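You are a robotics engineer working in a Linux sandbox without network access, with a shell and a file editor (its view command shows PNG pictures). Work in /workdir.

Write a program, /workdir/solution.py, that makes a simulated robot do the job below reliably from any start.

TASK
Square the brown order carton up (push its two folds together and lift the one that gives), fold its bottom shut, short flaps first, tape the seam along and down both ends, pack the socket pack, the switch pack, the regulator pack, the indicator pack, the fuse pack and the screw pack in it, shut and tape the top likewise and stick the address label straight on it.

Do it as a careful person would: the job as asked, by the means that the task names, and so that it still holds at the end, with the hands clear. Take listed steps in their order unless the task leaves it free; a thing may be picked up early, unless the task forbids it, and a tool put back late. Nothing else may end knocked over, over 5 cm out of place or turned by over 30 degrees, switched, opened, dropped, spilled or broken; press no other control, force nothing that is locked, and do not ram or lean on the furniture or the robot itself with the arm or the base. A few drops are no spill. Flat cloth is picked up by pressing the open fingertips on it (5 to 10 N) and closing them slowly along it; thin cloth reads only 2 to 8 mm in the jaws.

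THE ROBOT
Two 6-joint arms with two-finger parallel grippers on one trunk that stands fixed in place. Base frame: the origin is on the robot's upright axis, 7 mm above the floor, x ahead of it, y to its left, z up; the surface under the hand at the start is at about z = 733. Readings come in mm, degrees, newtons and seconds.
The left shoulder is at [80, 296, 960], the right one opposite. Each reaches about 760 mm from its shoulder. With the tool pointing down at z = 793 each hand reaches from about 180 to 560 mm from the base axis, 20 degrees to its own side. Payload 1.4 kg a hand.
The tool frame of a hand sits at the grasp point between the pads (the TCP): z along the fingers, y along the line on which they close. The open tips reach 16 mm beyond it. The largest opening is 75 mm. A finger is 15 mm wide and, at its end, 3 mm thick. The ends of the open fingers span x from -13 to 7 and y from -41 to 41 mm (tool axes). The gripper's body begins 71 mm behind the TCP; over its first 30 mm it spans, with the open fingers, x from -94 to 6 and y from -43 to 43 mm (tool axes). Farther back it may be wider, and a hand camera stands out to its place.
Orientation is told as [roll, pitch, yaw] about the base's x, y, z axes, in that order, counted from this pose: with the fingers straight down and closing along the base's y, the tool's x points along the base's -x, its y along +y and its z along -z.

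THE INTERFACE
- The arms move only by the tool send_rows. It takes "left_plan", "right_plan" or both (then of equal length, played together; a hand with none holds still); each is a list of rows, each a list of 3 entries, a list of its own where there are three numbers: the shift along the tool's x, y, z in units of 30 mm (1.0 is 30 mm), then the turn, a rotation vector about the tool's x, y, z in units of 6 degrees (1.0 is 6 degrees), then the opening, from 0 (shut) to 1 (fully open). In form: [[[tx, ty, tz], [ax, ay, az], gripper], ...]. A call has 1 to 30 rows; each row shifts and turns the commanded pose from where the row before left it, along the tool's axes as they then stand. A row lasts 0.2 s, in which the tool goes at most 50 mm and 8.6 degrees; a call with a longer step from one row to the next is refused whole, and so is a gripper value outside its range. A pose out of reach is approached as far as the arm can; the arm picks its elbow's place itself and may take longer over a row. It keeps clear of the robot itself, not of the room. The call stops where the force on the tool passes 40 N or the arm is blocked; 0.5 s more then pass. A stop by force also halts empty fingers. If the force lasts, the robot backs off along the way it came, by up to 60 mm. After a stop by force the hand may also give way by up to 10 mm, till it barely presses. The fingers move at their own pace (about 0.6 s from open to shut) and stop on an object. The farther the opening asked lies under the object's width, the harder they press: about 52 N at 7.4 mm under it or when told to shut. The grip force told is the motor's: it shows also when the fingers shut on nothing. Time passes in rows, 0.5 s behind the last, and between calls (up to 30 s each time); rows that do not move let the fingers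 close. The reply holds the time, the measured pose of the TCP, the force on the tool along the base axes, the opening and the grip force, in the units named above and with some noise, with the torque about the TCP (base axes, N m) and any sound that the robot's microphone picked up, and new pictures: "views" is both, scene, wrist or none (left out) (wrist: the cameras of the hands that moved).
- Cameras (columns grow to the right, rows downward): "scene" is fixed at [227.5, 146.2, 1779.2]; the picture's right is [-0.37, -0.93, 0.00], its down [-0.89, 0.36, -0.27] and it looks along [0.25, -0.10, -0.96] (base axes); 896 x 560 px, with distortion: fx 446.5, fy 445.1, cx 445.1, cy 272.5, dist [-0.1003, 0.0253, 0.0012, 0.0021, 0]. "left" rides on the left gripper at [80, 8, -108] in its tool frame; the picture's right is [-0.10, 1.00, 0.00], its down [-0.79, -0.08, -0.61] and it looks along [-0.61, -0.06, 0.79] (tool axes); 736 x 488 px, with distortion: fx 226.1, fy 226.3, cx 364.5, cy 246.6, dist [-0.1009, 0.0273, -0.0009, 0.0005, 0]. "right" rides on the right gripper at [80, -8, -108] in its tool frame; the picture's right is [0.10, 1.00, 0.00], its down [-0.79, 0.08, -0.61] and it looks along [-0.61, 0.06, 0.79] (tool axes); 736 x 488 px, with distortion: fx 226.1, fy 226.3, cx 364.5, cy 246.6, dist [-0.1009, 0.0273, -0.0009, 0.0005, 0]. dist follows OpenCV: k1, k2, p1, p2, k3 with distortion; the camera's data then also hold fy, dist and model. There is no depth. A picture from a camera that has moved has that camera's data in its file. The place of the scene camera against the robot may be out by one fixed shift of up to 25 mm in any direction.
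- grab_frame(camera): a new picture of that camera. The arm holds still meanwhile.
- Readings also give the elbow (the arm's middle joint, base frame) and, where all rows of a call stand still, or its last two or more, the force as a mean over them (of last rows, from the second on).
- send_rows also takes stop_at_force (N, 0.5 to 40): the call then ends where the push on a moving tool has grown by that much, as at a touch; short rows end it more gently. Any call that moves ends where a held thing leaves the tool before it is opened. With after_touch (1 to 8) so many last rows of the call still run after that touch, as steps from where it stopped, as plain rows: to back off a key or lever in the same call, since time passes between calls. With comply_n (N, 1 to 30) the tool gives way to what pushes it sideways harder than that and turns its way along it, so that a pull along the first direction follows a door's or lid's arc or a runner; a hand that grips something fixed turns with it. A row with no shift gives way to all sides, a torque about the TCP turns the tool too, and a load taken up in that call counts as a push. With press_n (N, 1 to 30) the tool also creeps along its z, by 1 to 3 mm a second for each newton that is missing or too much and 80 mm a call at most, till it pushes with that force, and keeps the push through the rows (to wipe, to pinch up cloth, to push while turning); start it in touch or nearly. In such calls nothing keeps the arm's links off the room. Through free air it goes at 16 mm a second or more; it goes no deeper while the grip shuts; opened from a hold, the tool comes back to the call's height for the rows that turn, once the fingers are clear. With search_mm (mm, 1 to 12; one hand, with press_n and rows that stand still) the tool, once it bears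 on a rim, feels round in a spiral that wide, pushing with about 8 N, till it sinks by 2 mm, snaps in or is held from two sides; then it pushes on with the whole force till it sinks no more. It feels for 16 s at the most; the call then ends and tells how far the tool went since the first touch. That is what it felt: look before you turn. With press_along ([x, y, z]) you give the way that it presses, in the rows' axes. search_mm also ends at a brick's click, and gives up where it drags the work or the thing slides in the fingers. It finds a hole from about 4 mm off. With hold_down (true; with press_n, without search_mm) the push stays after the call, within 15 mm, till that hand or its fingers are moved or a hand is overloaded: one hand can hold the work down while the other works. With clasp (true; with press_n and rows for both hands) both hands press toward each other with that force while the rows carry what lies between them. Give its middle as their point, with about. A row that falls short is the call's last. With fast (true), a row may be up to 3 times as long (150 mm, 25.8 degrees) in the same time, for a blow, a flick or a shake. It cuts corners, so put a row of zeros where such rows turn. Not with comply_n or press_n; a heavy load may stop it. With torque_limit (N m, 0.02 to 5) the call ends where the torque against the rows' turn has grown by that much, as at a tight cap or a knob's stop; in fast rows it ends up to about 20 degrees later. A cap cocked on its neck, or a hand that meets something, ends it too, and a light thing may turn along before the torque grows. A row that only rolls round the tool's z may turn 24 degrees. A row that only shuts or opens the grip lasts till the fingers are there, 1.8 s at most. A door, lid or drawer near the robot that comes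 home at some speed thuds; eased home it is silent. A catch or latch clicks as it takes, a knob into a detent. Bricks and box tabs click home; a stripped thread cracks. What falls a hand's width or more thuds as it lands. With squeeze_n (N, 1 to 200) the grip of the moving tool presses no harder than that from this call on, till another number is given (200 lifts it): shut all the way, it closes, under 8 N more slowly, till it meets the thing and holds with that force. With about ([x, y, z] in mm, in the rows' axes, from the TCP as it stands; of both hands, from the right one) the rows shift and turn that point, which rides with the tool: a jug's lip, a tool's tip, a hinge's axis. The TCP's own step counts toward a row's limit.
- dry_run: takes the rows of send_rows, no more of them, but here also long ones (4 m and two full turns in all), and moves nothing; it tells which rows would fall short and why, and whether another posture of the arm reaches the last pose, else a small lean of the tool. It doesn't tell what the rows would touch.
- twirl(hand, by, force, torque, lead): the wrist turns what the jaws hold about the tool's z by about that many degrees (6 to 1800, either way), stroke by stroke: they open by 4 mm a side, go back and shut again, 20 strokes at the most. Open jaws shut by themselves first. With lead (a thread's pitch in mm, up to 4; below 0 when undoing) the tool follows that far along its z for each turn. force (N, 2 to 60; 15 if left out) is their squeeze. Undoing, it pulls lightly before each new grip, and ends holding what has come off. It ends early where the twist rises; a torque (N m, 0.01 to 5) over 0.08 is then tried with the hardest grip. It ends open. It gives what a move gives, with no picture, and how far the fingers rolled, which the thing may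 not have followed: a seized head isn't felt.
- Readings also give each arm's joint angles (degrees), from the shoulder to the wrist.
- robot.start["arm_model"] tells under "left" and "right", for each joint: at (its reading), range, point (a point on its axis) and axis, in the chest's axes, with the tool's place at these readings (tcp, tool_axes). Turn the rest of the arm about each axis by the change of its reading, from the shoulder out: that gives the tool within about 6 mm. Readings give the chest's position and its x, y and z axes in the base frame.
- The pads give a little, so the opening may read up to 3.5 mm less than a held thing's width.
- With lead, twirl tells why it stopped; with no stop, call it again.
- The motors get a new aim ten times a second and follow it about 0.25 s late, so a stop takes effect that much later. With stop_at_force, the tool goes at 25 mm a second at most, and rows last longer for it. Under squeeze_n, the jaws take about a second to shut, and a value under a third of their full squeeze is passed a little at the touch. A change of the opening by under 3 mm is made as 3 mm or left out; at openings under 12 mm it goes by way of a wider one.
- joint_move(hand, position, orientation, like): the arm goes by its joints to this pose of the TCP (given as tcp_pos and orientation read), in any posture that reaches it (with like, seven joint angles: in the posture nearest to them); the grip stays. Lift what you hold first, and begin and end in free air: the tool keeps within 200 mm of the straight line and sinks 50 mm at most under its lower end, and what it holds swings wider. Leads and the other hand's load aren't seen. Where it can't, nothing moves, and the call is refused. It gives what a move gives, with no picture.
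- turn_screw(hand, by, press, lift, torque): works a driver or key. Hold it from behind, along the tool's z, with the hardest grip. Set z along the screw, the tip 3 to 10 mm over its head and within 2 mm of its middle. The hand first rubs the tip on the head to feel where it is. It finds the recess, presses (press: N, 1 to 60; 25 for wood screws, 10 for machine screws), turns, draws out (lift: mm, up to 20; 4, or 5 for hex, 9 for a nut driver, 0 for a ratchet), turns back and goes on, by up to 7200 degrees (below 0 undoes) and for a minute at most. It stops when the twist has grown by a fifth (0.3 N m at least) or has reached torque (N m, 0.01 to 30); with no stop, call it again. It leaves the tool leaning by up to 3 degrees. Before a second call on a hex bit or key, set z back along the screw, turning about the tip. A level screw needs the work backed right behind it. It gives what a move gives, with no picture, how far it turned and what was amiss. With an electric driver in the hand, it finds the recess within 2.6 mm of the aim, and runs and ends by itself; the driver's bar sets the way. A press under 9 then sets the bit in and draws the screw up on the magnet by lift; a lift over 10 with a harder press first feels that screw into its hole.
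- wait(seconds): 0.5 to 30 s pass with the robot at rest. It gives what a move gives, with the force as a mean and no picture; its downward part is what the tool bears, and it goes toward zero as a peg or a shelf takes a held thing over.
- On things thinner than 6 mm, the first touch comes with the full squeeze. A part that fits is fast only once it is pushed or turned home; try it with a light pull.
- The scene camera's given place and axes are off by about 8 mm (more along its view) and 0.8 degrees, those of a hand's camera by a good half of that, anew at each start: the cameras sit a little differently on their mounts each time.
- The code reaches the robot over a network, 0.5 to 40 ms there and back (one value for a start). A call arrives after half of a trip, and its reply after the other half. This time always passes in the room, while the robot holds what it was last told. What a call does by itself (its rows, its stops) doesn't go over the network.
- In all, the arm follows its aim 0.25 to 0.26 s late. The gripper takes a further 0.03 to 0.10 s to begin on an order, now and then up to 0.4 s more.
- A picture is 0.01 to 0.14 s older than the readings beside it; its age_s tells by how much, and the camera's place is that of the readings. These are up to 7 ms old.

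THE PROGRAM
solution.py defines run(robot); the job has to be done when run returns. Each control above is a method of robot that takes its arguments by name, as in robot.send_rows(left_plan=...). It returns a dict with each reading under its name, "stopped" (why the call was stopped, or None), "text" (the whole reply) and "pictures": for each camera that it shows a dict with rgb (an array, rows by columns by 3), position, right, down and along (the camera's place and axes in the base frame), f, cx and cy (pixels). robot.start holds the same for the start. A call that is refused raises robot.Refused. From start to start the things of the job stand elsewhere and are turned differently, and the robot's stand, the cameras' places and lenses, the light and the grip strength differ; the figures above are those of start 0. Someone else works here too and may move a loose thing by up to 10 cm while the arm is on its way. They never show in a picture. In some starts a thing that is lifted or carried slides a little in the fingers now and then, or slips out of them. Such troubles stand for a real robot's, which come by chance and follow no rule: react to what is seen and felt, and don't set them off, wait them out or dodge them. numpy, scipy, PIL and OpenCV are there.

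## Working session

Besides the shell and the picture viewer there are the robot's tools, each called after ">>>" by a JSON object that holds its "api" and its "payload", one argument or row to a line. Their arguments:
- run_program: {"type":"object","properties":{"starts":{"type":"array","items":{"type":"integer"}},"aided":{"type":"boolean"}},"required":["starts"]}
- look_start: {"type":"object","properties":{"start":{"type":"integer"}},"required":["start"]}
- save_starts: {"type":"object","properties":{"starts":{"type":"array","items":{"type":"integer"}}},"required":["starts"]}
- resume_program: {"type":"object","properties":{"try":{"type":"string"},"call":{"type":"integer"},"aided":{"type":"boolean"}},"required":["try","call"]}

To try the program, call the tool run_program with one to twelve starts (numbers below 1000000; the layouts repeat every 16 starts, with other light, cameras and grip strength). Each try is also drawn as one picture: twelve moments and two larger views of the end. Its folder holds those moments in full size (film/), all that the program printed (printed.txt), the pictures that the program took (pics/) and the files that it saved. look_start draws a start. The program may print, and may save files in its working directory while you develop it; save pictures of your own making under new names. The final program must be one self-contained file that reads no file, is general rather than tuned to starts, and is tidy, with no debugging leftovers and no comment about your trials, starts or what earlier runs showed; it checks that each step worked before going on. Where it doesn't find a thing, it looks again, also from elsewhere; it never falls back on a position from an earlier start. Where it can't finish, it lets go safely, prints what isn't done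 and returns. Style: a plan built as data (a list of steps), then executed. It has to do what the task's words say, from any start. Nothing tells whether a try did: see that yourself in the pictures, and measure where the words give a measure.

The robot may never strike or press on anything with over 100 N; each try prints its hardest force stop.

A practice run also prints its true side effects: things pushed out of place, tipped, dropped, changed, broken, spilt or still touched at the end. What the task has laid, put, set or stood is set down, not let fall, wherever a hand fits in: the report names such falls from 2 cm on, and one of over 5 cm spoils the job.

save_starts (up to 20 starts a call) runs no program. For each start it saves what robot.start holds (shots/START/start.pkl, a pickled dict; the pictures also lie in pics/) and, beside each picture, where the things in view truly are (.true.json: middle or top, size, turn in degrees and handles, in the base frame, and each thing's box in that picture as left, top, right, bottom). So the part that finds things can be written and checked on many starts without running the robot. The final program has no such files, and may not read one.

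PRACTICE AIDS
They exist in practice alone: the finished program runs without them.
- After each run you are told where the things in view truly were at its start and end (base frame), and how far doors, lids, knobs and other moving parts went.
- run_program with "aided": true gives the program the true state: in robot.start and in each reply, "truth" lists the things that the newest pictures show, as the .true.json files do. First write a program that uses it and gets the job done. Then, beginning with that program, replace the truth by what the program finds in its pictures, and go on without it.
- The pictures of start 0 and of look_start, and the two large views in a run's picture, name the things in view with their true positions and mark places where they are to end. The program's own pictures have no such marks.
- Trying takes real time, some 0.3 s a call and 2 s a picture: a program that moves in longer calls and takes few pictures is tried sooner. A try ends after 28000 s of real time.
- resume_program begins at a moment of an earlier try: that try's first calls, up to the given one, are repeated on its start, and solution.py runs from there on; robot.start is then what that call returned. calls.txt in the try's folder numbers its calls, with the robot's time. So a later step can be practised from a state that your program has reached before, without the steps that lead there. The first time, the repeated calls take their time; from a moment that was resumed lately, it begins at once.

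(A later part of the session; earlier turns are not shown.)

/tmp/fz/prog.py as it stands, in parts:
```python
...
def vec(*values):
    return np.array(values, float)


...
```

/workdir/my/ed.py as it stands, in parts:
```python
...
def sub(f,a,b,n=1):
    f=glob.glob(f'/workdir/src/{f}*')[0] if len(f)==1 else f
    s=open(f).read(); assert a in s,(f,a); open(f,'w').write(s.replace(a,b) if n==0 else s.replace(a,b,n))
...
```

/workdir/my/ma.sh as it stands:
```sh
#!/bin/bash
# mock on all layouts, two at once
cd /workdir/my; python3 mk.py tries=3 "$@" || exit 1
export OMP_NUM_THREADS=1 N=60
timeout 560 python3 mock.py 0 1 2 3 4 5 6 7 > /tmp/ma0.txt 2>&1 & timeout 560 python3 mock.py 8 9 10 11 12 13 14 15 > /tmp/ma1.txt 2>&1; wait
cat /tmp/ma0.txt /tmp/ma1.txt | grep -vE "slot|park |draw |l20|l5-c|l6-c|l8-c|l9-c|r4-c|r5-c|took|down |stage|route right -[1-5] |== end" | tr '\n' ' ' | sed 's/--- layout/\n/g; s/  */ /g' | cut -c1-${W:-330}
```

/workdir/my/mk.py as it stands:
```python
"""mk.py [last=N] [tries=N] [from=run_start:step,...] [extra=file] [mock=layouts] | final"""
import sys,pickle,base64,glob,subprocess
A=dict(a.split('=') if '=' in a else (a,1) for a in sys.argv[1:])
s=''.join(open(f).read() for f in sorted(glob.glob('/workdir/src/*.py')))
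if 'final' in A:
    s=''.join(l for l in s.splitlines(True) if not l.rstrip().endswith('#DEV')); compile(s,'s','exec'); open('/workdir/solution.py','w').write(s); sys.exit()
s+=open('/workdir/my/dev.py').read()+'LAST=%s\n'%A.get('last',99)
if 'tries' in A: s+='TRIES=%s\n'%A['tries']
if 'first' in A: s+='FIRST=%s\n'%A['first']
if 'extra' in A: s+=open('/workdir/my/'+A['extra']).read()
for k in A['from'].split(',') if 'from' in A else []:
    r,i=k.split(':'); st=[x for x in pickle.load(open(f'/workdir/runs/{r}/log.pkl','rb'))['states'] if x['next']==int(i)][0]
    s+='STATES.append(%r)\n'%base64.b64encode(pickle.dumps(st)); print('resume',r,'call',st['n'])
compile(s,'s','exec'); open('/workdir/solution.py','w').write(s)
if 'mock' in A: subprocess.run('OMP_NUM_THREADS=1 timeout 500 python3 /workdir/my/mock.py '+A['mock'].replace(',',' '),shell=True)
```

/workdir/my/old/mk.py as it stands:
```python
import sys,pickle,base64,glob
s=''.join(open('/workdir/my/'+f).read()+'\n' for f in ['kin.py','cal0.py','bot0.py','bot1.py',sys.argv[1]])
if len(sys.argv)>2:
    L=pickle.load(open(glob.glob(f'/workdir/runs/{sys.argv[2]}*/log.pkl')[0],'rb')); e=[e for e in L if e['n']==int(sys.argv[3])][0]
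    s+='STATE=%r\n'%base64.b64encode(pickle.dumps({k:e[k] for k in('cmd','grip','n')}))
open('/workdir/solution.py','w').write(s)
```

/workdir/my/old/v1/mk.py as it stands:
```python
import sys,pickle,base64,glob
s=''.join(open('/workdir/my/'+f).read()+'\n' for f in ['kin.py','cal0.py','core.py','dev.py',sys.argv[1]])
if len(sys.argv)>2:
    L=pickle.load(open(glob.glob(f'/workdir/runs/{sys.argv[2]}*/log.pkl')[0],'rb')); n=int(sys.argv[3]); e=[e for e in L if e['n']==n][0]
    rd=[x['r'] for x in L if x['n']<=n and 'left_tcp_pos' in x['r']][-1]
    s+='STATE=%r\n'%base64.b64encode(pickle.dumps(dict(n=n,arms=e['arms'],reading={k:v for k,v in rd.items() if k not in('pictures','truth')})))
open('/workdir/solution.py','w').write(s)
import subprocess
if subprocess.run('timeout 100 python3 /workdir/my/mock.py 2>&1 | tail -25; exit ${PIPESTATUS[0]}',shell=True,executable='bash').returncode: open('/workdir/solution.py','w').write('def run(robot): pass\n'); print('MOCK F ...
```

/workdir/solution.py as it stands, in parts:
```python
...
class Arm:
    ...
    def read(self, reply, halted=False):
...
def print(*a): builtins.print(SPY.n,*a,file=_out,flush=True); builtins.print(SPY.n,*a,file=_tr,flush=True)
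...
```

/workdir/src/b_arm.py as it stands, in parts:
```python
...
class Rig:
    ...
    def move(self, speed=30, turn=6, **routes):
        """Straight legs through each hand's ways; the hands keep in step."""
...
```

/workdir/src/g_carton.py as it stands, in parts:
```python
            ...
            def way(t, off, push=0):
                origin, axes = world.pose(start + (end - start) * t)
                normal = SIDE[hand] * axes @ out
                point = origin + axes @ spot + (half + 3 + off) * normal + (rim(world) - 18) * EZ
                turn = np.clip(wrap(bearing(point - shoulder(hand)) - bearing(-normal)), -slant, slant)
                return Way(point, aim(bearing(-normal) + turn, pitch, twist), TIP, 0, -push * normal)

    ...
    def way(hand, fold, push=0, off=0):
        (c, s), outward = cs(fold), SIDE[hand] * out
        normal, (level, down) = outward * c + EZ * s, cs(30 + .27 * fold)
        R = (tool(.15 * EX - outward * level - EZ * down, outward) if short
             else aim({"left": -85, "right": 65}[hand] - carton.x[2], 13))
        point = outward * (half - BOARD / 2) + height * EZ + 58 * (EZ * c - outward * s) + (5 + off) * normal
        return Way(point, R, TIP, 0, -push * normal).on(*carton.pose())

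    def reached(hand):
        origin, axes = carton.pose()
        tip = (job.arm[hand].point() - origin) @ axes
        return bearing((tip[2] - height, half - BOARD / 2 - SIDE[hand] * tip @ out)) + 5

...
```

```bash
cd /workdir && cat src/b_arm.py
```

```text
# ---------------------------------------------------------------- soft-arm control

STIFFNESS = np.radians([80, 80, 80, 10, 10, 10])    # N m a degree
FRICTION = vec(.28, .62, .56, .5, .45, .4)          # degrees of lag that move a joint
FLEX = vec(.04, .04, .04, .1, .1, .1)               # share of the lag that no encoder sees
# Joint offsets, sag of joints 2 to 5, shift and tilt of the arm's foot, shift and turn of its camera.
TRIM = np.concatenate([np.zeros(6), (.04, .05, .6, .9), np.zeros(11)])
TRIM_SPREAD = vec(1, 1, 1, 5, 2, 4, .1, .1, .3, .3, 4, 4, 4, 1, 1, 5, 5, 5, .4, .4, .4)
# Balls (x, y, z, radius in the tool's axes) that fill a finger, and the gripper's body with its camera.
FINGER = np.array([(0, 1, 11, 4), (-8, 4, -10, 9), (-8, 14, -50, 14), (-42, 14, -45, 14), (-78, 14, -62, 14)])
PALM = np.array([(x, y, -84, 19) for x in (-12, -44, -76) for y in (-25, 25)]
                + [(-44, 0, -125, 30), (82, 0, -112, 16), (52, 0, -118, 14)])
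TIP_BALLS, WRIST_BALL = 4, 2 * len(FINGER) + len(PALM)
ARM_BALLS = WRIST_BALL + 11


class Trouble(Exception):
    """A step did not do what it was meant to."""


def balls(hand, q, width=0):
    """Balls that fill the fingers, the gripper's body, the wrist, the forearm and the upper arm."""
    p, R, (_, root, elbow, cuff, wrist, _), axes = chain(hand, q)
    finger = FINGER + (0, width / 2, 0, 0)
    local = np.vstack([np.hstack([finger, finger * (1, -1, 1, 1)]).reshape(-1, 4), PALM])
    arm = [(*wrist, 31), (*(wrist + 62 * SIDE[hand] * axes[4]), 34), (*cuff, 42)]
    arm += [(*(cuff + (elbow - cuff) * t), 38) for t in (.25, .5, .75)]
    arm += [(*(elbow + (root - elbow) * t), 55) for t in (0, .2, .4, .6, .8)]
    return np.vstack([np.column_stack([p + local[:, :3] @ R.T, local[:, 3]]), arm])


def apart(a, b):
    """The least gap between two sets of balls."""
    return (np.linalg.norm(a[:, None, :3] - b[:, :3], axis=-1) - a[:, 3:] - b[:, 3]).min()


class Scene:
    """Convex solids that the arms have to keep clear of."""

    def __init__(self, solids):
        normals, offsets = zip(*map(faces, solids))
        self.normals, self.offsets = np.vstack(normals), np.concatenate(offsets)
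        self.firsts = np.cumsum([0, *map(len, offsets)])[:-1]

    def rooms(self, spheres):
        """The gap between the balls and each solid."""
        beyond = np.maximum.reduceat(spheres[:, :3] @ self.normals.T - self.offsets, self.firsts, 1)
        return (beyond - spheres[:, 3:]).min(0)

    def room(self, spheres):
        return self.rooms(spheres).min()


# The trunk; and the trunk, the mast and the shoulders with the margin that the robot keeps from them.
BODY = block(-100, 145, -425, 425, 600, 890)
GUARD = Scene([BODY, block(-100, 167, -435, 435, 600, 862), prism(disc(-38, 0, 35, 8), 600, 1800),
               *(prism(disc(*shoulder(hand)[:2], 70, 8), 600, 1025) for hand in HANDS)])


class Way:
    """A goal for a hand: its point `at` lies on `point` and pushes there with `force`."""

    def __init__(self, point, R, at=NOTHING, grip=None, force=NOTHING):
        self.point, self.R, self.at, self.grip, self.force = point, R, at, grip, force
        self.p = point - R @ at

    def but(self, shift=NOTHING, **changes):
        return Way(**{**dict(point=self.point + shift, R=self.R, at=self.at, grip=self.grip, force=self.force),
                      **changes})

    def on(self, origin, axes):
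        """The same goal, taken as given in a thing's own axes, for that thing at this pose."""
        return Way(origin + axes @ self.point, axes @ self.R, self.at, self.grip, axes @ self.force)

    def toward(self, other, t):
        start = self.p + self.R @ other.at
        return Way(start + (other.point - start) * t, from_rotvec(rotvec(other.R @ self.R.T) * t) @ self.R,
                   other.at, other.grip, self.force + (other.force - self.force) * t)


def listed(route):
    return route if isinstance(route, list) else [route]


class Arm:
    """Turns readings into true places, and true goals and pushes into commands."""

    def __init__(self, hand, reply):
        self.hand, self.trim, self.lead = hand, TRIM.copy(), np.zeros(6)
        self.unload()
        self.read(reply, True)
        self.grip = min(75, self.width)

    def unload(self):
        """The load is a weight and its place in the tool's axes; the cargo is the balls that fill what is held."""
        self.load, self.cargo = (0, NOTHING), np.zeros((0, 4))

    def read(self, reply, halted=False):
        self.reading = {"position": reply[self.hand + "_tcp_pos"], "orientation": reply[self.hand + "_orientation"],
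                        "like": reply[self.hand + "_joint angles"]}
        self.told = vec(*self.reading["position"]), from_rpy(self.reading["orientation"])
        self.width = reply[self.hand + "_grip_width"]
        if halted:
            self.sent = self.told
        q = ik(self.hand, *self.told)
        self.lag = ik(self.hand, *self.sent) - q
        self.q = q - FLEX * self.lag
        if halted:
            self.rest()

    def rest(self):
        self.goal, self.q_goal = self.posture(self.q), self.q

    def made_up(self, q, p, R, sense):
        """The robot makes up for a wrist offset by a shift of the tool, as far as a small change of the joints can."""
        change = ik(self.hand, p + sense * 3.6 * self.trim[3] * EX, R) - q
        return q + change / max(1, abs(change).max() / 7.8)

    def place(self, q):
        trim, foot = self.trim, shoulder(self.hand)
        q = q + trim[:6] + vec(0, *trim[6:10], 0) * gravity(self.hand, q)
        p, R = fk(self.hand, self.made_up(q, *fk(self.hand, q), 1))
        lean = from_rotvec(vec(*trim[13:15], 0))
        return foot + trim[10:13] + lean @ (p - foot), lean @ R

    def joints(self, way):
        trim, foot = self.trim, shoulder(self.hand)
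        lean = from_rotvec(vec(*trim[13:15], 0))
        pose = foot + lean.T @ (way.p - foot - trim[10:13]), lean.T @ way.R
        q = self.made_up(ik(self.hand, *pose), *pose, -1) - trim[:6]
        return q - vec(0, *trim[6:10], 0) * gravity(self.hand, q)

    def posture(self, q, grip=None):
        return Way(*self.place(np.array(q, float)), grip=grip)

    def point(self, at=None):
        p, R = self.place(self.q)
        return p + R @ (self.goal.at if at is None else at)

    def balls(self, way):
        own = balls(self.hand, ik(self.hand, way.p, way.R), self.width if way.grip is None else way.grip)
        return np.vstack([own, np.column_stack([way.p + self.cargo[:, :3] @ way.R.T, self.cargo[:, 3]])])

    def leeway(self, q, grip):
        """How far the hand stays from where the robot would stop it for its own body's sake."""
        return GUARD.room(balls(self.hand, q, self.width if grip is None else grip)[:WRIST_BALL + 3])

    def slack(self, way):
        """How far the joints stay from their limits, and the hand from the body.
        The more there is to make up for, the farther the elbow has to stay from straight."""
        q = self.joints(way)
        q = np.array([q + self.strain(q, way), q, q + self.trim[:6], q - vec(0, 0, 8 * max(0, self.trim[3] - 2), 0, 0, 0)])
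        return min(((q - Q_LOW) * (1, 1, .5, 1, 1, 1)).min(), (Q_MAX - q).min(), self.leeway(q[0], way.grip))

    def strain(self, q, way):
        """How far the command has to lie beyond the goal to give its push and carry the load."""
        weight, middle = self.load
        torque = joint_torques(self.hand, q, way.force, way.at) + joint_torques(self.hand, q, EZ * weight, middle)
        return torque / STIFFNESS * (1 + FLEX)

    def aims(self, ways):
        aims = [ik(self.hand, *self.sent)]
        worst = (0,)  #DEV
        for way in ways:
            q = self.joints(way)
            self.lead = np.clip(self.lead + 3 * (q - self.q_goal), -FRICTION, FRICTION)
            self.q_goal, self.goal = q, way
            wanted = q + self.strain(q, way) + self.lead
            aims.append(np.clip(wanted, Q_LOW, Q_MAX))
            worst = max(worst, (abs(aims[-1] - wanted).max(), tuple(wanted.round()), tuple(way.point.round())))  #DEV
        if worst[0] > .5: print('  !limit', self.hand, *map(np.array, worst[1:]))  #DEV
        return aims

    def stride(self, qa, qb):
        """The length of a step, as a share of the longest row."""
        (p, R), (r, S) = fk(self.hand, qa), fk(self.hand, qb)
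        return max(norm(p - r) / 46, angle(R, S) / 8)

    def row(self, q, grip):
        (p0, R0), (p, R) = self.sent, fk(self.hand, q)
        self.sent = p, R
        self.grip = self.grip if grip is None else grip
        return [(R0.T @ (p - p0) / 30).tolist(), (rotvec(R0.T @ R) / 6).tolist(), float(np.clip(self.grip / 75, 0, 1))]

    def steps(self, a, b, speed, turn):
        strain = self.strain(self.joints(b), b) - self.strain(self.joints(a), a)
        far = max(norm(b.p - a.p), norm(b.point - a.p - a.R @ b.at))
        pushing = abs(strain / vec(1, 1, 1, 3, 3, 3)).max()
        return max(1, math.ceil(max(far / speed, angle(a.R, b.R) / turn) + pushing))

    def swing(self, route, speed, turn):
        path = []
        for a, b in zip([self.goal] + route, route):
            qa, qb = self.joints(a), self.joints(b)
            ways = [self.posture(q) for q in np.linspace(qa, qb, 13)]
            pace = max(max(norm(u.p - v.p) / speed, angle(u.R, v.R) / turn) for u, v in zip(ways, ways[1:]))
            path += [self.posture(q, b.grip) for q in np.linspace(qa, qb, math.ceil(12 * pace) + 1)[1:-1]] + [b]
        return [way.but(grip=None) if i < 2 and (way.grip or 0) > self.grip else way
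                for i, way in enumerate(path[:-1])] + path[-1:]


class Rig:
    """Both arms together. Speeds are in millimetres and degrees a row."""

    def __init__(self, robot):
        self.robot, self.heard = robot, ""
        self.arm = {hand: Arm(hand, robot.start) for hand in HANDS}
        self.left, self.right = self.arm.values()

    def play(self, paths, **options):
        count = max(map(len, paths.values()))
        paths = {hand: (path + path[-1:] * count)[:count] for hand, path in paths.items()}
        aims = {hand: self.arm[hand].aims(path) for hand, path in paths.items()}
        beats = []
        for i in range(count):
            stride = max(self.arm[hand].stride(q[i], q[i + 1]) for hand, q in aims.items())
            parts = 1 if stride < 1 else math.ceil(1.3 * stride)
            beats += [(i, (k + 1) / parts) for k in range(parts)]
        for first in range(0, len(beats), 30):
            reply = self.call("send_rows", **options, **{
                hand + "_plan": [self.arm[hand].row(q[i] + (q[i + 1] - q[i]) * t, paths[hand][i].grip)
                                 for i, t in beats[first:first + 30]] for hand, q in aims.items()})
        return reply

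    def call(self, control, **arguments):
        try:
            reply = getattr(self.robot, control)(**arguments)
        except self.robot.Refused as refusal:
            for arm in self.arm.values():
                arm.sent = arm.told
            raise Trouble(f"the robot refused a move: {refusal}") from None
        self.heard += "".join(line for line in reply["text"].splitlines() if line.startswith("heard"))
        stopped = reply["stopped"] or ("out of reach" in reply["text"] and "a pose was out of reach")
        for arm in self.arm.values():
            arm.read(reply, bool(stopped))
        if stopped:
            raise Trouble(stopped)
        return reply

    def move(self, speed=30, turn=6, **routes):
        """Straight legs through each hand's ways; the hands keep in step."""
        routes = {hand: [self.arm[hand].goal] + listed(route) for hand, route in routes.items()}
        paths = {hand: [] for hand in routes}
        for i in range(1, max(map(len, routes.values()))):
            legs = {hand: (route + route[-1:] * i)[i - 1:i + 1] for hand, route in routes.items()}
            count = max(self.arm[hand].steps(a, b, speed, turn) for hand, (a, b) in legs.items())
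            for hand, (a, b) in legs.items():
                paths[hand] += [a.toward(b, (k + 1) / count) for k in range(count)]
        self.play(paths)

    def swing(self, speed=38, turn=6.8, **routes):
        """By the joints, for long ways through free air."""
        self.play({hand: self.arm[hand].swing(listed(route), speed, turn) for hand, route in routes.items()})

    def jaws(self, hand, grip, rows=4, **options):
        self.play({hand: [self.arm[hand].goal.but(grip=grip)] * rows}, **options)

    def pictures(self, hands):
        return self.play({hand: [self.arm[hand].goal] for hand in hands}, views="wrist")["pictures"]

    def wait(self, seconds):
        self.call("wait", seconds=seconds)

    def anchor(self):
        """Rows are steps from the last command; this makes that command known again after a stop."""
        for hand, arm in self.arm.items():
            arm.sent = arm.told
            self.call("joint_move", hand=hand, **arm.reading)
```

```bash
cd /workdir && cat my/ed.py && python3 - <<'E'
import sys; sys.path.insert(0,'my')
from ed import sub
sub('g','''        push = np.full(len(hands), 3.0 if short else 5.0)
''','''        push, down = np.full(len(hands), 3.0 if short else 5.0), np.zeros(len(hands), bool)
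''')
sub('g','''            job.move(6, **{hand: way(hand, fold, force) for hand, force in zip(hands, push)})
            lag = fold - vec(*map(reached, hands))
''','''            job.move(6, **{hand: way(hand, *goal) for hand, *goal in zip(hands, np.where(down, last, fold), push)})
            lag = fold - vec(*map(reached, hands))
            down |= (fold - lag > 76) & (not short)
''')
sub('g','''[1 if short or reached(hand) < 76 else 10 for hand in hands], most)''','''np.where(down, 8, 1), most)''')
E
python3 my/mk.py from=097_start145:10 last=10
```

```text
import glob
def sub(f,a,b,n=1):
    f=glob.glob(f'/workdir/src/{f}*')[0] if len(f)==1 else f
    s=open(f).read(); assert a in s,(f,a); open(f,'w').write(s.replace(a,b) if n==0 else s.replace(a,b,n))
def cut(f,a,z,b):
    """replace from a up to (not incl.) z"""
    f=glob.glob(f'/workdir/src/{f}*')[0]; s=open(f).read(); i=s.index(a); j=s.index(z,i+1) if z else len(s); open(f,'w').write(s[:i]+b+s[j:])
resume 097_start145 call 199
```

>>> {"api": "resume_program", "payload": {
  "try": "097_start145",
  "call": 199,
  "aided": true
}}

```text
start 145: the program ran to its end; ended at 551 s after 22 calls; force stops 0; side effects: none; picture: runs/101_start145/film.png
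truly, at the start (base frame, mm): brown order carton middle [482.0, 87.0, 745.0], turned -107.0 degrees; socket pack middle [334.0, 183.0, 765.0], turned -130.0 degrees; brown order carton inside top [437.0, 101.0, 822.0], turned -107.0 degrees; switch pack middle [494.0, 296.0, 765.0], turned -165.0 degrees; regulator pack middle [672.0, 69.0, 764.0], turned 118.0 degrees; indicator pack middle [610.0, 266.0, 757.0], turned -176.0 degrees; fuse pack middle [698.0, 334.0, 759.0], turned 173.0 degrees; screw pack middle [688.0, -26.0, 758.0], turned -125.0 degrees; address label middle [605.0, -518.0, 818.0], turned -98.0 degrees; brown order carton back bottom flap middle [350.0, -29.0, 754.0], turned to 0.0 degrees (shut 90.0, open 0.0); brown order carton right bottom flap middle [344.0, -64.0, 747.0], turned to -0.0 degrees (shut 90.0, open 0.0); brown order carton left bottom flap middle [408.0, 146.0, 751.0], turned to 0.0 degrees (shut 90.0, open 0.0); brown order carton back wall middle [438.0, -56.0, 754.0], turned to 178.0 degrees (shut 90.0, open 0.0); brown order carton front bottom flap middle [394.0, 114.0, 745.0], turned to 0.0 degrees (shut 90.0, open 0.0); brown order carton left wall middle [492.0, 121.0, 751.0], turned to 2.0 degrees (shut 90.0, open 0.0); brown order carton back top flap middle [525.0, -83.0, 754.0], turned to 0.0 degrees (shut 90.0, open 0.0)
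truly, at the end (base frame, mm): brown order carton middle [420.0, -76.0, 872.0], turned -29.0 degrees; socket pack middle [525.0, 474.0, 765.0], turned 111.0 degrees; brown order carton inside top [457.0, -9.0, 919.0], turned -29.0 degrees; switch pack middle [557.0, 347.0, 765.0], turned -166.0 degrees; regulator pack middle [357.0, 487.0, 764.0], turned -147.0 degrees; indicator pack middle [423.0, 541.0, 757.0], turned 124.0 degrees; fuse pack middle [449.0, 426.0, 759.0], turned -162.0 degrees; screw pack middle [360.0, 397.0, 758.0], turned -73.0 degrees; address label middle [605.0, -518.0, 818.0], turned -98.0 degrees; brown order carton left bottom flap middle [395.0, 24.0, 920.0], turned to 92.4 degrees (shut 90.0, open 0.0); brown order carton front bottom flap middle [435.0, -50.0, 948.0], turned to 53.3 degrees (shut 90.0, open 0.0); brown order carton left wall middle [363.0, 44.0, 872.0], turned to 87.4 degrees (shut 90.0, open 0.0); brown order carton back bottom flap middle [485.0, 28.0, 948.0], turned to 53.3 degrees (shut 90.0, open 0.0); brown order carton right bottom flap middle [525.0, -46.0, 920.0], turned to 91.9 degrees (shut 90.0, open 0.0); brown order carton back wall middle [500.0, 54.0, 872.0], turned to 92.6 degrees (shut 90.0, open 0.0); brown order carton left top flap middle [363.0, 44.0, 785.0], turned to -0.0 degrees (shut 90.0, open 0.0)
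truly, parts that move: brown order carton back bottom flap turns from 90 (shut) to 0 (open) degrees: 0 at the start, 0 to 90.4 on the way, 53.3 at the end; brown order carton right bottom flap turns from 90 (shut) to 0 (open) degrees: -0 at the start, -0 to 91.9 on the way, 91.9 at the end; brown order carton left bottom flap turns from 90 (shut) to 0 (open) degrees: 0 at the start, 0 to 92.4 on the way, 92.4 at the end; brown order carton back wall turns from 90 (shut) to 0 (open) degrees: 178 at the start, 91.8 to 178 on the way, 92.6 at the end; brown order carton front bottom flap turns from 90 (shut) to 0 (open) degrees: 0 at the start, 0 to 90.4 on the way, 53.3 at the end; brown order carton left wall turns from 90 (shut) to 0 (open) degrees: 2 at the start, 2 to 88.2 on the way, 87.4 at the end; brown order carton back top flap turns from 90 (shut) to 0 (open) degrees: 0 at the start, 0 to 0 on the way, 0 at the end; brown order carton left top flap turns from 90 (shut) to 0 (open) degrees: -0 at the start, -0 to -0 on the way, -0 at the end
```

```bash
cd /workdir && grep fold runs/101_start145/trace.txt | head -50; cat runs/101_start145/out.txt | tail
```

```text
199 == 10 fold the long bottom flaps t491 real 0
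202      fold 10.0 5.0 5.0 -4.6 -0.9 55.9 3.7 56.0 1.6 lw88 bb9 lb92 rb92 fb10
203      fold 16.0 4.6 4.6 -0.1 0.9 55.8 2.0 56.3 1.2 lw87 bb11 lb92 rb92 fb13
204      fold 22.0 4.6 4.7 5.5 1.8 55.7 1.6 56.1 1.0 lw87 bb12 lb92 rb92 fb18
205      fold 28.0 5.2 5.2 9.0 1.0 56.1 0.5 56.7 0.8 lw87 bb15 lb92 rb92 fb25
206      fold 34.0 6.1 5.8 9.4 -0.9 56.8 0.2 56.4 0.9 lw87 bb20 lb92 rb92 fb34
207      fold 40.0 7.0 6.2 8.9 -1.2 57.0 -0.0 56.4 1.1 lw87 bb28 lb92 rb92 fb42
208      fold 46.0 7.9 6.5 4.0 -1.6 57.6 -0.4 55.8 1.2 lw87 bb41 lb92 rb92 fb49
209      fold 52.0 8.3 6.4 3.3 -0.9 57.1 -0.6 56.1 1.5 lw87 bb48 lb92 rb92 fb55
210      fold 58.0 8.7 6.4 -15.3 -2.3 63.1 8.4 56.2 2.3 lw87 bb77 lb92 rb92 fb61
211      fold 64.0 6.6 5.8 -14.9 0.3 62.9 9.5 58.4 0.9 lw87 bb83 lb92 rb92 fb62
212      fold 70.0 8.0 5.6 -16.1 0.9 61.7 0.4 59.9 1.4 lw87 bb90 lb92 rb92 fb66
213      fold 76.0 8.0 5.6 -10.0 2.0 61.5 0.5 61.3 0.8 lw87 bb90 lb92 rb92 fb73
214      fold 82.0 8.0 5.8 -3.8 -1.2 61.4 0.3 59.3 3.5 lw87 bb90 lb92 rb92 fb86
215      fold 88.0 8.0 8.0 2.3 1.0 61.6 0.2 59.7 4.1 lw87 bb90 lb92 rb92 fb90
216      fold 88.0 8.3 8.1 2.2 0.8 61.7 0.2 59.9 3.8 lw87 bb90 lb92 rb92 fb90
199 resumed 0.0 [array([0, 0, 0]), array([-0, 0, 0])]
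199 == 10 fold the long bottom flaps t491 real 0
217    held [8 8] [86 88] lw87 bb90 lb92 rb92 fb90
221 == end t550 real 70
```

```bash
cd /workdir && time bash my/ma.sh 2>&1 | tail -50
```

```text
 0 
 1 
 2 
 3 
 4 
 5 6 !limit left [-0 56 68 89 11 -94] [454 153 883] 9 !route right 0 (0, 3, 9, 1) [16, 16] [186 -196 1138] 
 6 
 7 15 !near r6-carton -14 
 8 23 !route left -3 (0, 2, 4, 1) [16, 16] [191 189 1141] 
 9 
 10 15 !route left 0 (0, 2, 12, 1) [14, 16] [186 219 1126] 
 11 9 !route left -2 (0, 3, 4, 1) [14, 16] [214 180 1139] 
 12 
 13 9 !route right 0 (0, 6, 4, 1) [16, 16] [311 -48 905] 
 14 
 15 6 !limit left [-0 56 70 89 15 -98] [454 158 879] 13 !near r18-label feeder 1 13 !near r17-label feeder 2 14 !near r18-label feeder 1 
real	3m19.947s
user	6m29.506s
sys	0m0.135s
```

```bash
cd /workdir && cat src/f_things.py
```

```text
# ---------------------------------------------------------------- taking things and setting them down

def hover(way):
    return way.but(38 * EZ - 30 * way.R[:, 2], grip=min(75, way.grip + 36))


def squared(grasp):
    """The grasp once the jaws have shut: they turn the thing until its sides lie flat on the pads."""
    across = grasp.R[:, 1]
    return grasp.but(R=from_rotvec(np.degrees(cross(across, across.round()))) @ grasp.R)


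def grasp_ease(job, hand, grasp, x, scene):
    way = grasp.on(*job.world.pose(x)).but(grip=min(75, grasp.grip + 20))
    ease = job.ease(hand, [way, hover(way)], scene)
    return ease if ease < 0 else min(ease, job.ease(hand, [way.but(8 * EZ)], scene, 0))


def usable(job, hand, thing, grasps, *places, least=5):
    """Those grasps that suit the thing where it lies and at these places, the easy ones first."""
    scene = job.scene(thing)
    eases = [min([grasp_ease(job, hand, grasp, thing.x, scene),
                  *(grasp_ease(job, hand, squared(grasp), x, scene) for x in places)]) for grasp in grasps]
    return [grasps[i] for i in sorted(range(len(grasps)), key=lambda i: -min(eases[i], 12)) if eases[i] >= least]


def holds(arm, width):
    return -5 < arm.width - width < 4.5


def reseat(thing):
    """Tells the arm where the weight and the bulk of what it holds now are."""
    seat, (weight, middle) = thing.seat(), thing.weight
    thing.holder.load = weight, (middle - seat.p) @ seat.R
    thing.holder.cargo = np.column_stack([(thing.bulk[:, :3] - seat.p) @ seat.R, thing.bulk[:, 3]])


def part_with(thing):
    """Notes that the thing is out of the hand, about where the hand had it."""
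    origin, axes = thing.pose()
    thing.holder.unload()
    thing.holder, thing.x = None, vec(*origin[:2], bearing(axes[:, 0]))


def straddle(job, hand, thing, grasp):
    """Brings the open jaws down on either side of the thing."""
    job.approach(thing, **{hand: hover(grasp.on(*thing.pose()))})
    way = grasp.on(*thing.pose())
    job.move(14, **{hand: [hover(way).but(-20 * EZ), way.but(grip=min(75, way.grip + 20))]})
    trace('reach', *(job.arm[hand].point() - way.point))  #DEV
    return way


def take(job, hand, thing, grasp, squeeze):
    """Takes a thing up; if a finger comes down on something, the hand first rises and looks again."""
    arm, way = job.arm[hand], straddle(job, hand, thing, grasp)
    if arm.point()[2] - way.point[2] > 8:
        print('  !landed', arm.point() - way.point)  #DEV
        job.move(14, **{hand: hover(way)})
        way = straddle(job, hand, thing, grasp)
    job.jaws(hand, 0, 6, squeeze_n=squeeze)
    miss = arm.point() - way.point  #DEV
    if not holds(arm, grasp.grip):
        raise Trouble(f"the jaws closed to {arm.width:.0f} mm on the {thing.name}")
    thing.holder, thing.grasp, thing.source, thing.x = arm, squared(grasp), thing.x, np.zeros(3)
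    reseat(thing)
    job.move(14, **{hand: hover(way).but(grip=0)})
    print('   took', thing.name, 'miss', miss, 'width', arm.width, terr(thing, now()))  #DEV
    check_hold(thing)


def check_hold(thing):
    if not holds(thing.holder, thing.grasp.grip):
        raise Trouble(f"the {thing.name} has slipped")


def gauge_seat(job, thing, views, least=0):
    """Measures how the thing sits between the jaws."""
    before = thing.x.copy()
    fit = refine(thing, views, job.world.things, (14, 8, 4, 3), vec(6, 6, 5))
    note(job.world, thing, before, fit)  #DEV
    if fit < .15:
        thing.x = before
    reseat(thing)
    if fit < least or (abs(thing.x) > (10, 10, 7.5)).any():
        raise Trouble(f"the {thing.name} has slid in the jaws")


def release(job, thing, play):
    """Opens the jaws by so much."""
    arm = thing.holder
    check_hold(thing)
    part_with(thing)
    job.jaws(arm.hand, 0, 1)
    job.jaws(arm.hand, min(75, thing.grasp.grip + play), squeeze_n=200)


def carry(job, hand, goal):
    """Low and level, so that what may slip has not far to fall; or else by any free way."""
    arm, other, scene = job.arm[hand], job.other(hand), job.scene()
    for up in (0, 30, 45):
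        ways = [arm.goal.toward(goal, t).but(up * EZ) for t in np.linspace(0, 1, 21)]
        if all(arm.slack(way) > 1 and min(scene.room(spheres), apart(spheres, other.balls(other.goal)) - 20) > 15
               for way in ways for spheres in [arm.balls(way)]):
            return job.move(22, 4.5, **{hand: [ways[0], ways[-1], goal]})
    return job.travel(**{hand: goal})


def put(job, thing, x):
    hand, way = thing.holder.hand, thing.seat().but(grip=0).on(*job.world.pose(x))
    carry(job, hand, hover(way).but(grip=0))
    job.move(12, **{hand: [way.but(30 * EZ), way.but(4 * EZ), way.but(EZ), way.but(-2 * EZ)]})
    print('   down', job.arm[hand].point() - way.point, terr(thing, now()))  #DEV
    if norm(job.arm[hand].point() - way.point) > 45:
        raise Trouble(f"the {thing.name} does not come down")
    release(job, thing, 20)
    job.move(20, **{hand: hover(way).but(grip=None)})


def berths(job, hand, thing, turns, room):
    """Free places for the thing within the hand's reach: first those with that much room around them."""
    world = job.world
    gap, inside = gaps([*work_zone(job), *world.solids(thing)]), gaps(world.brinks())
    outline = np.vstack([np.linspace(solid[0], np.roll(solid[0], 1, 0), 4).reshape(-1, 3) for _, solid in thing.build()])
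    places = []
    for azimuth, turn in itertools.product(SIDE[hand] * np.arange(-24, 80, 3), turns):
        middles, axes = shoulder(hand) + np.arange(220, 530, 12)[:, None] * heading(azimuth), rot(EZ, azimuth + turn)
        free = np.minimum(gap(middles[:, None] + outline @ axes.T).min(1), inside(middles + axes @ thing.weight[1]) - 25)
        places += [(-min(had, room), -k, abs(azimuth), *middle[:2], azimuth + turn)
                   for k, (middle, had) in enumerate(zip(middles, free)) if had >= 8]
    return [vec(*place[3:]) for place in sorted(places)]


def berth(job, hand, thing, grasps, later, turns, room):
    """One of the grasps, and a free place to take the thing to, at which one of the later grasps suits."""
    scene = job.scene(thing)
    for x in berths(job, hand, thing, turns, room):
        if any(grasp_ease(job, hand, grasp, x, scene) >= 11 for grasp in later):
            for grasp in grasps[:4]:
                if grasp_ease(job, hand, squared(grasp), x, scene) >= 9:
                    return grasp, x
    raise Trouble(f"there is no free place for the {thing.name}")


def in_the_way(job, thing):
    return gaps(work_zone(job))(thing.corners()).min() < 2


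# ---------------------------------------------------------------- the tape gun

# To carry the gun, the hand's camera is on the side of the handle's end; to tape, on that of the roll.
CARRYING = [Way(vec(along, 0, 24), aim(0, pitch), grip=20) for pitch, along in ((90, 30), (78, 32), (66, 35), (55, 38))]
TAPING = [Way(vec(35, 0, 24), aim(180, 105), grip=20)]


def gun_grasps(job, *places, least=2):
    """The grasps that suit the gun; if none of the usual ones does, those that lean another way."""
    usual = CARRYING + TAPING
    leaning = [Way(vec(30, 0, 24), aim(180, pitch), grip=20) for pitch in (90, 78, 118)]
    leaning += [grasp.but(3 * EZ, R=rot(EX, lean) @ grasp.R) for lean in (15, -15) for grasp in usual]
    suiting = partial(usable, job, "right", job.world.gun, least=least)
    return suiting(usual, *places) or suiting(leaning, *places)


def park_gun(job):
    """Leaves the gun beside the work, turned so that the hand can take it for taping."""
    gun = job.world.gun
    if not in_the_way(job, gun) and usable(job, "right", gun, TAPING):
        return
    grasp, x = berth(job, "right", gun, gun_grasps(job), TAPING, range(72, 289, 12), 30)
    print('  park', x)  #DEV
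    take_gun(job, grasp)
    put(job, gun, x)
    job.find(gun, job.views("right"))


def take_gun(job, grasp):
    gun = job.world.gun
    try:
        take(job, "right", gun, grasp, 200)
    finally:
        if job.gun_home is None and gun.holder:
            job.gun_home = gun.source


def return_gun(job):
    gun = job.world.gun
    if not gun_grasps(job, job.gun_home, least=0):
        grasp, x = berth(job, "right", gun, gun_grasps(job), CARRYING[2:3], (90, -90, 78, -78), 30)
        take_gun(job, grasp)
        put(job, gun, x)
    for grasp in gun_grasps(job, job.gun_home, least=0)[:1]:
        take_gun(job, grasp)
        put(job, gun, job.gun_home)
        job.find(gun, job.views("right"))
    if norm((gun.x - job.gun_home)[:2]) > 20 or abs(wrap(gun.x[2] - job.gun_home[2])) > 10:
        raise Trouble("the tape gun is not back in its place")


# ---------------------------------------------------------------- the packs

PACK_SQUEEZE = 14
# Where each pack is set down in the carton (across, along, over the table); and the fingers' pitch, lean and place on it.
# All stay out of the arcs through which the short flaps are over-bent. Those on the far side lie crosswise.
SLOTS = {"socket pack": (32, 31, 5, 96, 15, -9), "switch pack": (32, -19, 5, 77, 15, -2),
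         "regulator pack": (-27, 10, 5, 89, -8, -8), "indicator pack": (-28, -59, 7, 58, -11, 5),
         "fuse pack": (35, 1, 49, 89, 16, -3), "screw pack": (-24, 2, 47, 88, -4, -5)}
# The hand just fits the carton's length: where along it the hand's middle has to be, and how far behind the TCP that is.
HAND_MIDDLE = 5, 100


def pack_grasps(pack, pitches, azimuths=(90, -90), skews=(0,), back=-5, depth=26):
    x, y, z = size_of(pack)
    return [Way(max(9, z - depth) * EZ - back * heading(azimuth), aim(azimuth + skew, pitch), TIP, x if azimuth % 180 else y)
            for skew in skews for pitch in pitches for azimuth in azimuths]


def stands(pack):
    return size_of(pack) != PACKS[pack.name][1]


def next_grasps(pack):
    """The grasps for packing a pack or, if it stands on a narrow face, for laying it down."""
    if stands(pack):
        return pack_grasps(pack, [36], (0, 180), back=-3, depth=size_of(pack)[2] / 2)
    across, _, _, pitch, _, back = SLOTS[pack.name]
    return pack_grasps(pack, [pitch], (0, 180) if across > 0 else (90, -90), back=back, depth=12)


def lay_down(job, pack, grasp):
    """Turns a standing pack about the line on which the jaws close, so far that the table lays it flat."""
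    standing, pack.build = pack.build, pack_builds(pack.name)[0]
    _, length, height = size_of(pack)
    turned = pack_grasps(pack, (126, 112, 98), [0 if grasp.grip == length else 90], back=0, depth=height / 2 + 3)
    try:
        turned, x = berth(job, "left", pack, turned, pack_grasps(pack, [85], (0, 90, 180, -90)), (-90, 90, 0, 180), 28)
    finally:
        pack.build = standing
    take(job, "left", pack, grasp, PACK_SQUEEZE)
    pack.build, pack.grasp = pack_builds(pack.name)[0], turned
    reseat(pack)
    put(job, pack, x)


def from_shoulder(pack):
    return (pack.pose()[0] - shoulder("left")) * (1, 1, 0)


def free_pulls(job, pack):
    """The shifts by which a pack can slide without meeting anything; first those that bring it nearest."""
    gap, corners, line = gaps([*job.world.solids(pack), *job.world.brinks()]), pack.corners(), from_shoulder(pack)
    pulls = [far * heading(bearing(-line) + turn) for far in (30, 50, 70, 90, 110) for turn in range(-90, 91, 15)]
    pulls = [pull for pull in pulls if gap(corners + pull).min() >= 12
             and gap(corners + np.linspace(pull / 4, pull, 6)[:, None]).min() >= 4]
    return sorted(pulls, key=lambda pull: max(400, norm(line + pull)) - min(30, gap(corners + pull).min()))


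def tug(job, pack, push, pitches):
    """Pulls a pack nearer with a finger's pad on its top; tells whether it came along."""
    (*sides, height), (middle, axes), line = size_of(pack), pack.pose(), from_shoulder(pack)
    beside = 1 / max(abs(unit(line) @ axes)[:2] / (vec(*sides) / 2 + 6))
    pulls = free_pulls(job, pack)
    if not pulls:
        raise Trouble(f"the {pack.name} is hemmed in")

    def stroke(pull, pitch, roll):
        """Flat fingers bear with a pad only when they are open, the lower one beside the pack."""
        R, (c, s) = aim(bearing(line), pitch, roll), cs(pitch)
        grip = (height - 6) / c if pitch < 50 else 0
        spot = middle + (height + 2) * EZ + ((grip * s - beside) * unit(line) if grip else 6 * unit(pull))
        top = Way(spot, R, TIP + np.sign(R[2, 1]) * grip / 2 * EY, grip)
        drag = push * (unit(pull) / 3 - EZ)
        return [top.but(40 * EZ - 30 * unit(line)), top.but(10 * EZ), top, top.but(force=-push * EZ),
                top.but(pull / 8, force=drag), top.but(pull, force=drag), top.but(pull), top.but(pull + 45 * EZ)]

    ways = job.easiest("left", stroke, [(pull, pitch, roll) for pull in pulls[:15] for pitch in pitches
                                        for roll in ((90, -90) if pitch < 80 else (0,))], enough=12)
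    if min(map(job.left.slack, ways)) < -10:
        raise Trouble(f"the {pack.name} is out of reach")
    job.approach(pack, left=ways[0].but(grip=75))
    ways = [way.but(pack.pose()[0] - middle) for way in ways]
    job.travel(left=ways[0])
    job.move(10, left=ways[1:])
    pack.x[:2] += (ways[-1].point - ways[2].point)[:2]
    job.jaws("left", 75)
    job.find(pack, job.views("left"))
    return norm(pack.pose()[0] - middle) > 15


def draw_in(job, pack):
    if not any(tug(job, pack, *manner) for manner in ((3.5, (80, 75, 60, 50, 38, 32)), (5, (38, 32, 60)), (6, (32, 38, 75)))):
        raise Trouble(f"the {pack.name} does not come along")


def shift(job, pack):
    """Takes a pack to a free place beside the work; tells whether the hand could get at it."""
    grasps = usable(job, "left", pack, pack_grasps(pack, (85, 70, 58, 48, 100, 112), (90, -90, 0, 180))
                    + pack_grasps(pack, (70, 58, 48), skews=(12, -12)))
    if grasps:
        grasp, x = berth(job, "left", pack, grasps, next_grasps(pack), (-90, 90, 0, 180), 28)
        print('  stage', pack.name, pack.x, x)  #DEV
        take(job, "left", pack, grasp, PACK_SQUEEZE)
        put(job, pack, x)
    return bool(grasps)


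def make_room(job, pack):
    """Takes away one of the packs that hem this one in."""
    gap = gaps([pack.corners()])
    near = {other: gap(other.corners()).min() for other in job.world.things[3:] if other is not pack}
    if not any(shift(job, other) for other in sorted(near, key=near.get) if near[other] < 70):
        raise Trouble(f"the {pack.name} is hemmed in")


def ready(job, pack):
    """Sees to it that the pack lies beside the work, where the hand can take it for packing."""
    for _ in range(7):
        suiting = [] if in_the_way(job, pack) else usable(job, "left", pack, next_grasps(pack))
        if suiting and not stands(pack):
            return
        if suiting:
            print('  !lay down', pack.name, pack.x, size_of(pack))  #DEV
            lay_down(job, pack, suiting[0])
        elif not shift(job, pack):
            print('  draw', pack.name, pack.x)  #DEV
            (draw_in if free_pulls(job, pack) else make_room)(job, pack)
    raise Trouble(f"the {pack.name} is out of reach")


def gather_packs(job, only_in_the_way):
    for pack in sorted(job.world.things[3:], key=lambda pack: norm(from_shoulder(pack))):
        if in_the_way(job, pack) or not only_in_the_way:
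            ready(job, pack)


def shows(pack, view, spots):
    colour = PACKS[pack.name][0]
    return lookup(view.mask["pale" if colour == "white" else colour], view.project(spots))


def lies_inside(job, pack, view):
    """Whether a good patch of the pack's colour shows in the carton."""
    origin, axes = job.world.carton.pose()
    chart = shows(pack, view, origin + patch(66, 100, SLOTS[pack.name][2] + size_of(pack)[2]) @ axes.T)
    share = cv2.blur(chart, (41, 41), borderType=cv2.BORDER_CONSTANT).max()
    print('   inside %.2f' % share)  #DEV
    return share > .3


def off_middle(job, pack, view):
    """How far from the middle of the carton's length the pack lies."""
    (origin, axes), (across, _, height, *_) = job.world.carton.pose(), SLOTS[pack.name]
    spots = patch(18, 100, height + size_of(pack)[2] / 2) + 1.2 * across * EX
    rows = spots[shows(pack, view, origin + spots @ axes.T).mean(1) > .25, 0, 1]
    return np.median(rows) + 2 if len(rows) > 20 else 0


def in_carton(job, across, along, z, lean, grip=0):
    """A pose for the fingertips that keeps the gripper's body and camera between the short flaps."""
    pitch = min(bearing((HAND_MIDDLE[0] - along, 110)), np.interp(z, (40, 60, 120, 150), (95, 101, 101, 80)))
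    return Way(vec(across, along, z), rot(EY, -lean) @ aim(-90, pitch), TIP, grip).on(*job.world.carton.pose())


def lower_in(job, pack):
    """Takes the pack and sets it down in the carton; if the hand catches on a flap, it tries a little aside."""
    carton = job.world.carton
    across, along, height, pitch, lean, _ = SLOTS[pack.name]
    place_carton(job, packing_place(job), 30, 10)
    ready(job, pack)
    grasp = usable(job, "left", pack, next_grasps(pack))[0]
    take(job, "left", pack, grasp, PACK_SQUEEZE)

    def way(up, aside=0, share=1.0, shy=along < 0 < across):
        tilt = 14 + share * (lean - 14)
        origin = vec(18 + share * (across - 18), along - 15 * shy, height + grasp.grip / 2 * abs(cs(tilt)[1]) + up)
        held = pack.seat().but(grip=0).on(NOTHING, rot(EZ, 90 - bearing(grasp.R[:, 0])))
        body = held.p - HAND_MIDDLE[1] * held.R[:, 2]
        swing = bearing((body[2], origin[1] + body[1] - HAND_MIDDLE[0] - aside)) if share else min(0, 80 - pitch)
        return held.on(origin, rot(EY, -tilt) @ rot(EX, swing)).on(*carton.pose())

    gauge_seat(job, pack, job.approach(carton, left=way(205 - height, share=0),
                                       right=job.gaze("right", carton.pose()[0] - 150 * EY)))
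    job.move(12, left=way(190 - height, share=0))
    for aside in (0, 7, -7):
        above = way(60 - height / 4, aside)
        job.move(12, left=[way(115 - height, aside, .55), above, way(9, aside)])
        print('   near', aside, (job.left.point() - job.left.goal.point) @ carton.pose()[1], round(job.ease('left', [job.left.goal], job.scene())), job.left.q_goal, 'pitch', round(math.degrees(math.acos(-job.left.goal.R[:, 2] @ carton.pose()[1][:, 1]))))  #DEV
        if job.left.point()[2] - job.left.goal.point[2] < 10 or aside < 0:
            break
        job.move(12, left=above)
    job.move(8, left=[way(4, aside, shy=False), way(-1, aside, shy=False).but(force=-1.5 * EZ)])
    print('   down', (job.left.point() - job.left.goal.point) @ carton.pose()[1], terr(pack, now()))  #DEV
    release(job, pack, 5)
    job.move(12, left=above.but(grip=None))


def nudge(job, pack):
    """Pushes a pack against the far wall, which leaves room for the fingers beside it."""
    (_, length, height), (_, along, floor, *_, back) = PACKS[pack.name][1], SLOTS[pack.name]
    end, push = WIDE - BOARD - length - 6, .8 * job.world.carton.pose()[1][:, 0]
    job.jaws("left", 0)
    job.move(8, left=[in_carton(job, across, along + back, floor + height + up, lean).but(force=pushing * push)
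                      for across, up, lean, pushing in
                      ((-20, 16, 2, 0), (-20, -14, 2, 0), (end, -14, 5, 1), (end - 5, -10, 5, 0), (end, 25, 7, 0))])


def centre(job, pack, off):
    """Pushes a pack of the upper layer back to the middle of the carton's length, out of the short flaps' way."""
    size, (across, _, floor, _, lean, _) = PACKS[pack.name][1], SLOTS[pack.name]
    end, clear = size[across < 0] / 2 + 4, abs(off) + 13
    job.jaws("left", 0)
    job.move(8, left=[in_carton(job, .9 * across, np.sign(off) * (end + away), floor + size[2] + up, lean / 2)
                      for away, up in ((0, 35), (clear, 12), (clear, -14), (0, -14), (8, -10), (8, 35))])


def stow(job, name):
    world = job.world
    pack = next(pack for pack in world.packs if pack.name == name)
    across, along, floor, *_, back = SLOTS[name]

    def way_out():
        return [in_carton(job, 8, along + back, 150, 9, 40), in_carton(job, 18, along + back, 225, 14, 40)]

    if gaps([world.carton.corners()])(pack.pose()[0]) > 0:
        lower_in(job, pack)
    else:
        job.travel(left=way_out()[1])
        job.move(16, left=way_out()[0])
    if across > 0:
        nudge(job, pack)
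    for pushes in range(3):
        job.move(16, left=way_out())
        view, = job.views("left")
        if not lies_inside(job, pack, view):
            raise Trouble(f"the {name} is not in the carton")
        off = off_middle(job, pack, view)
        print('   off', off)  #DEV
        if floor < 40 or pushes == 2 or not 7 < abs(off) < 45:
            break
        job.move(16, left=way_out()[0])
        centre(job, pack, off)
    world.things.remove(pack)
```

```bash
cd /workdir && rm -rf my/old/src101 && cp -r src my/old/src101 && python3 my/mk.py && grep -n "^TRIES" solution.py && cat my/fz.sh && cat my/sum.sh && python3 -c "import ast;ast.parse(open('solution.py').read());print('ok')"
```

```text
2261:TRIES = 6
#!/bin/bash
# fz.sh from to : fuzzed mocks; results in /tmp/fz/
mkdir -p /tmp/fz; cd /workdir/my; export OMP_NUM_THREADS=1 N=200
cat ../src/*.py dev.py > /tmp/fz/prog.py; export PROG=/tmp/fz/prog.py
for s in $(seq $1 $2); do
FUZZ=$s timeout 900 python3 mock.py 0 1 2 3 4 5 6 7 > /tmp/fz/${s}a.txt 2>&1 & FUZZ=$s timeout 900 python3 mock.py 8 9 10 11 12 13 14 15 > /tmp/fz/${s}b.txt 2>&1; wait; done
#!/bin/bash
# short summary of the last batch
P=${P:-$(ls /workdir/runs | tail -1 | cut -d_ -f1)}
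for D in /workdir/runs/${P}_start${S:-*}; do echo "--- $(basename $D)"; awk '$2=="=="&&$3!="end"{s=$3;next} /   |  (slot|stage|park|gauge|draw|!route)/&&!/tape [0-9]|label at/{next} {print s": "$0}' $D/out.txt | cut -c1-${W:-130} | head -${N:-14}; grep -A30 Traceback $D/printed.txt | tail -4; done
ok
```

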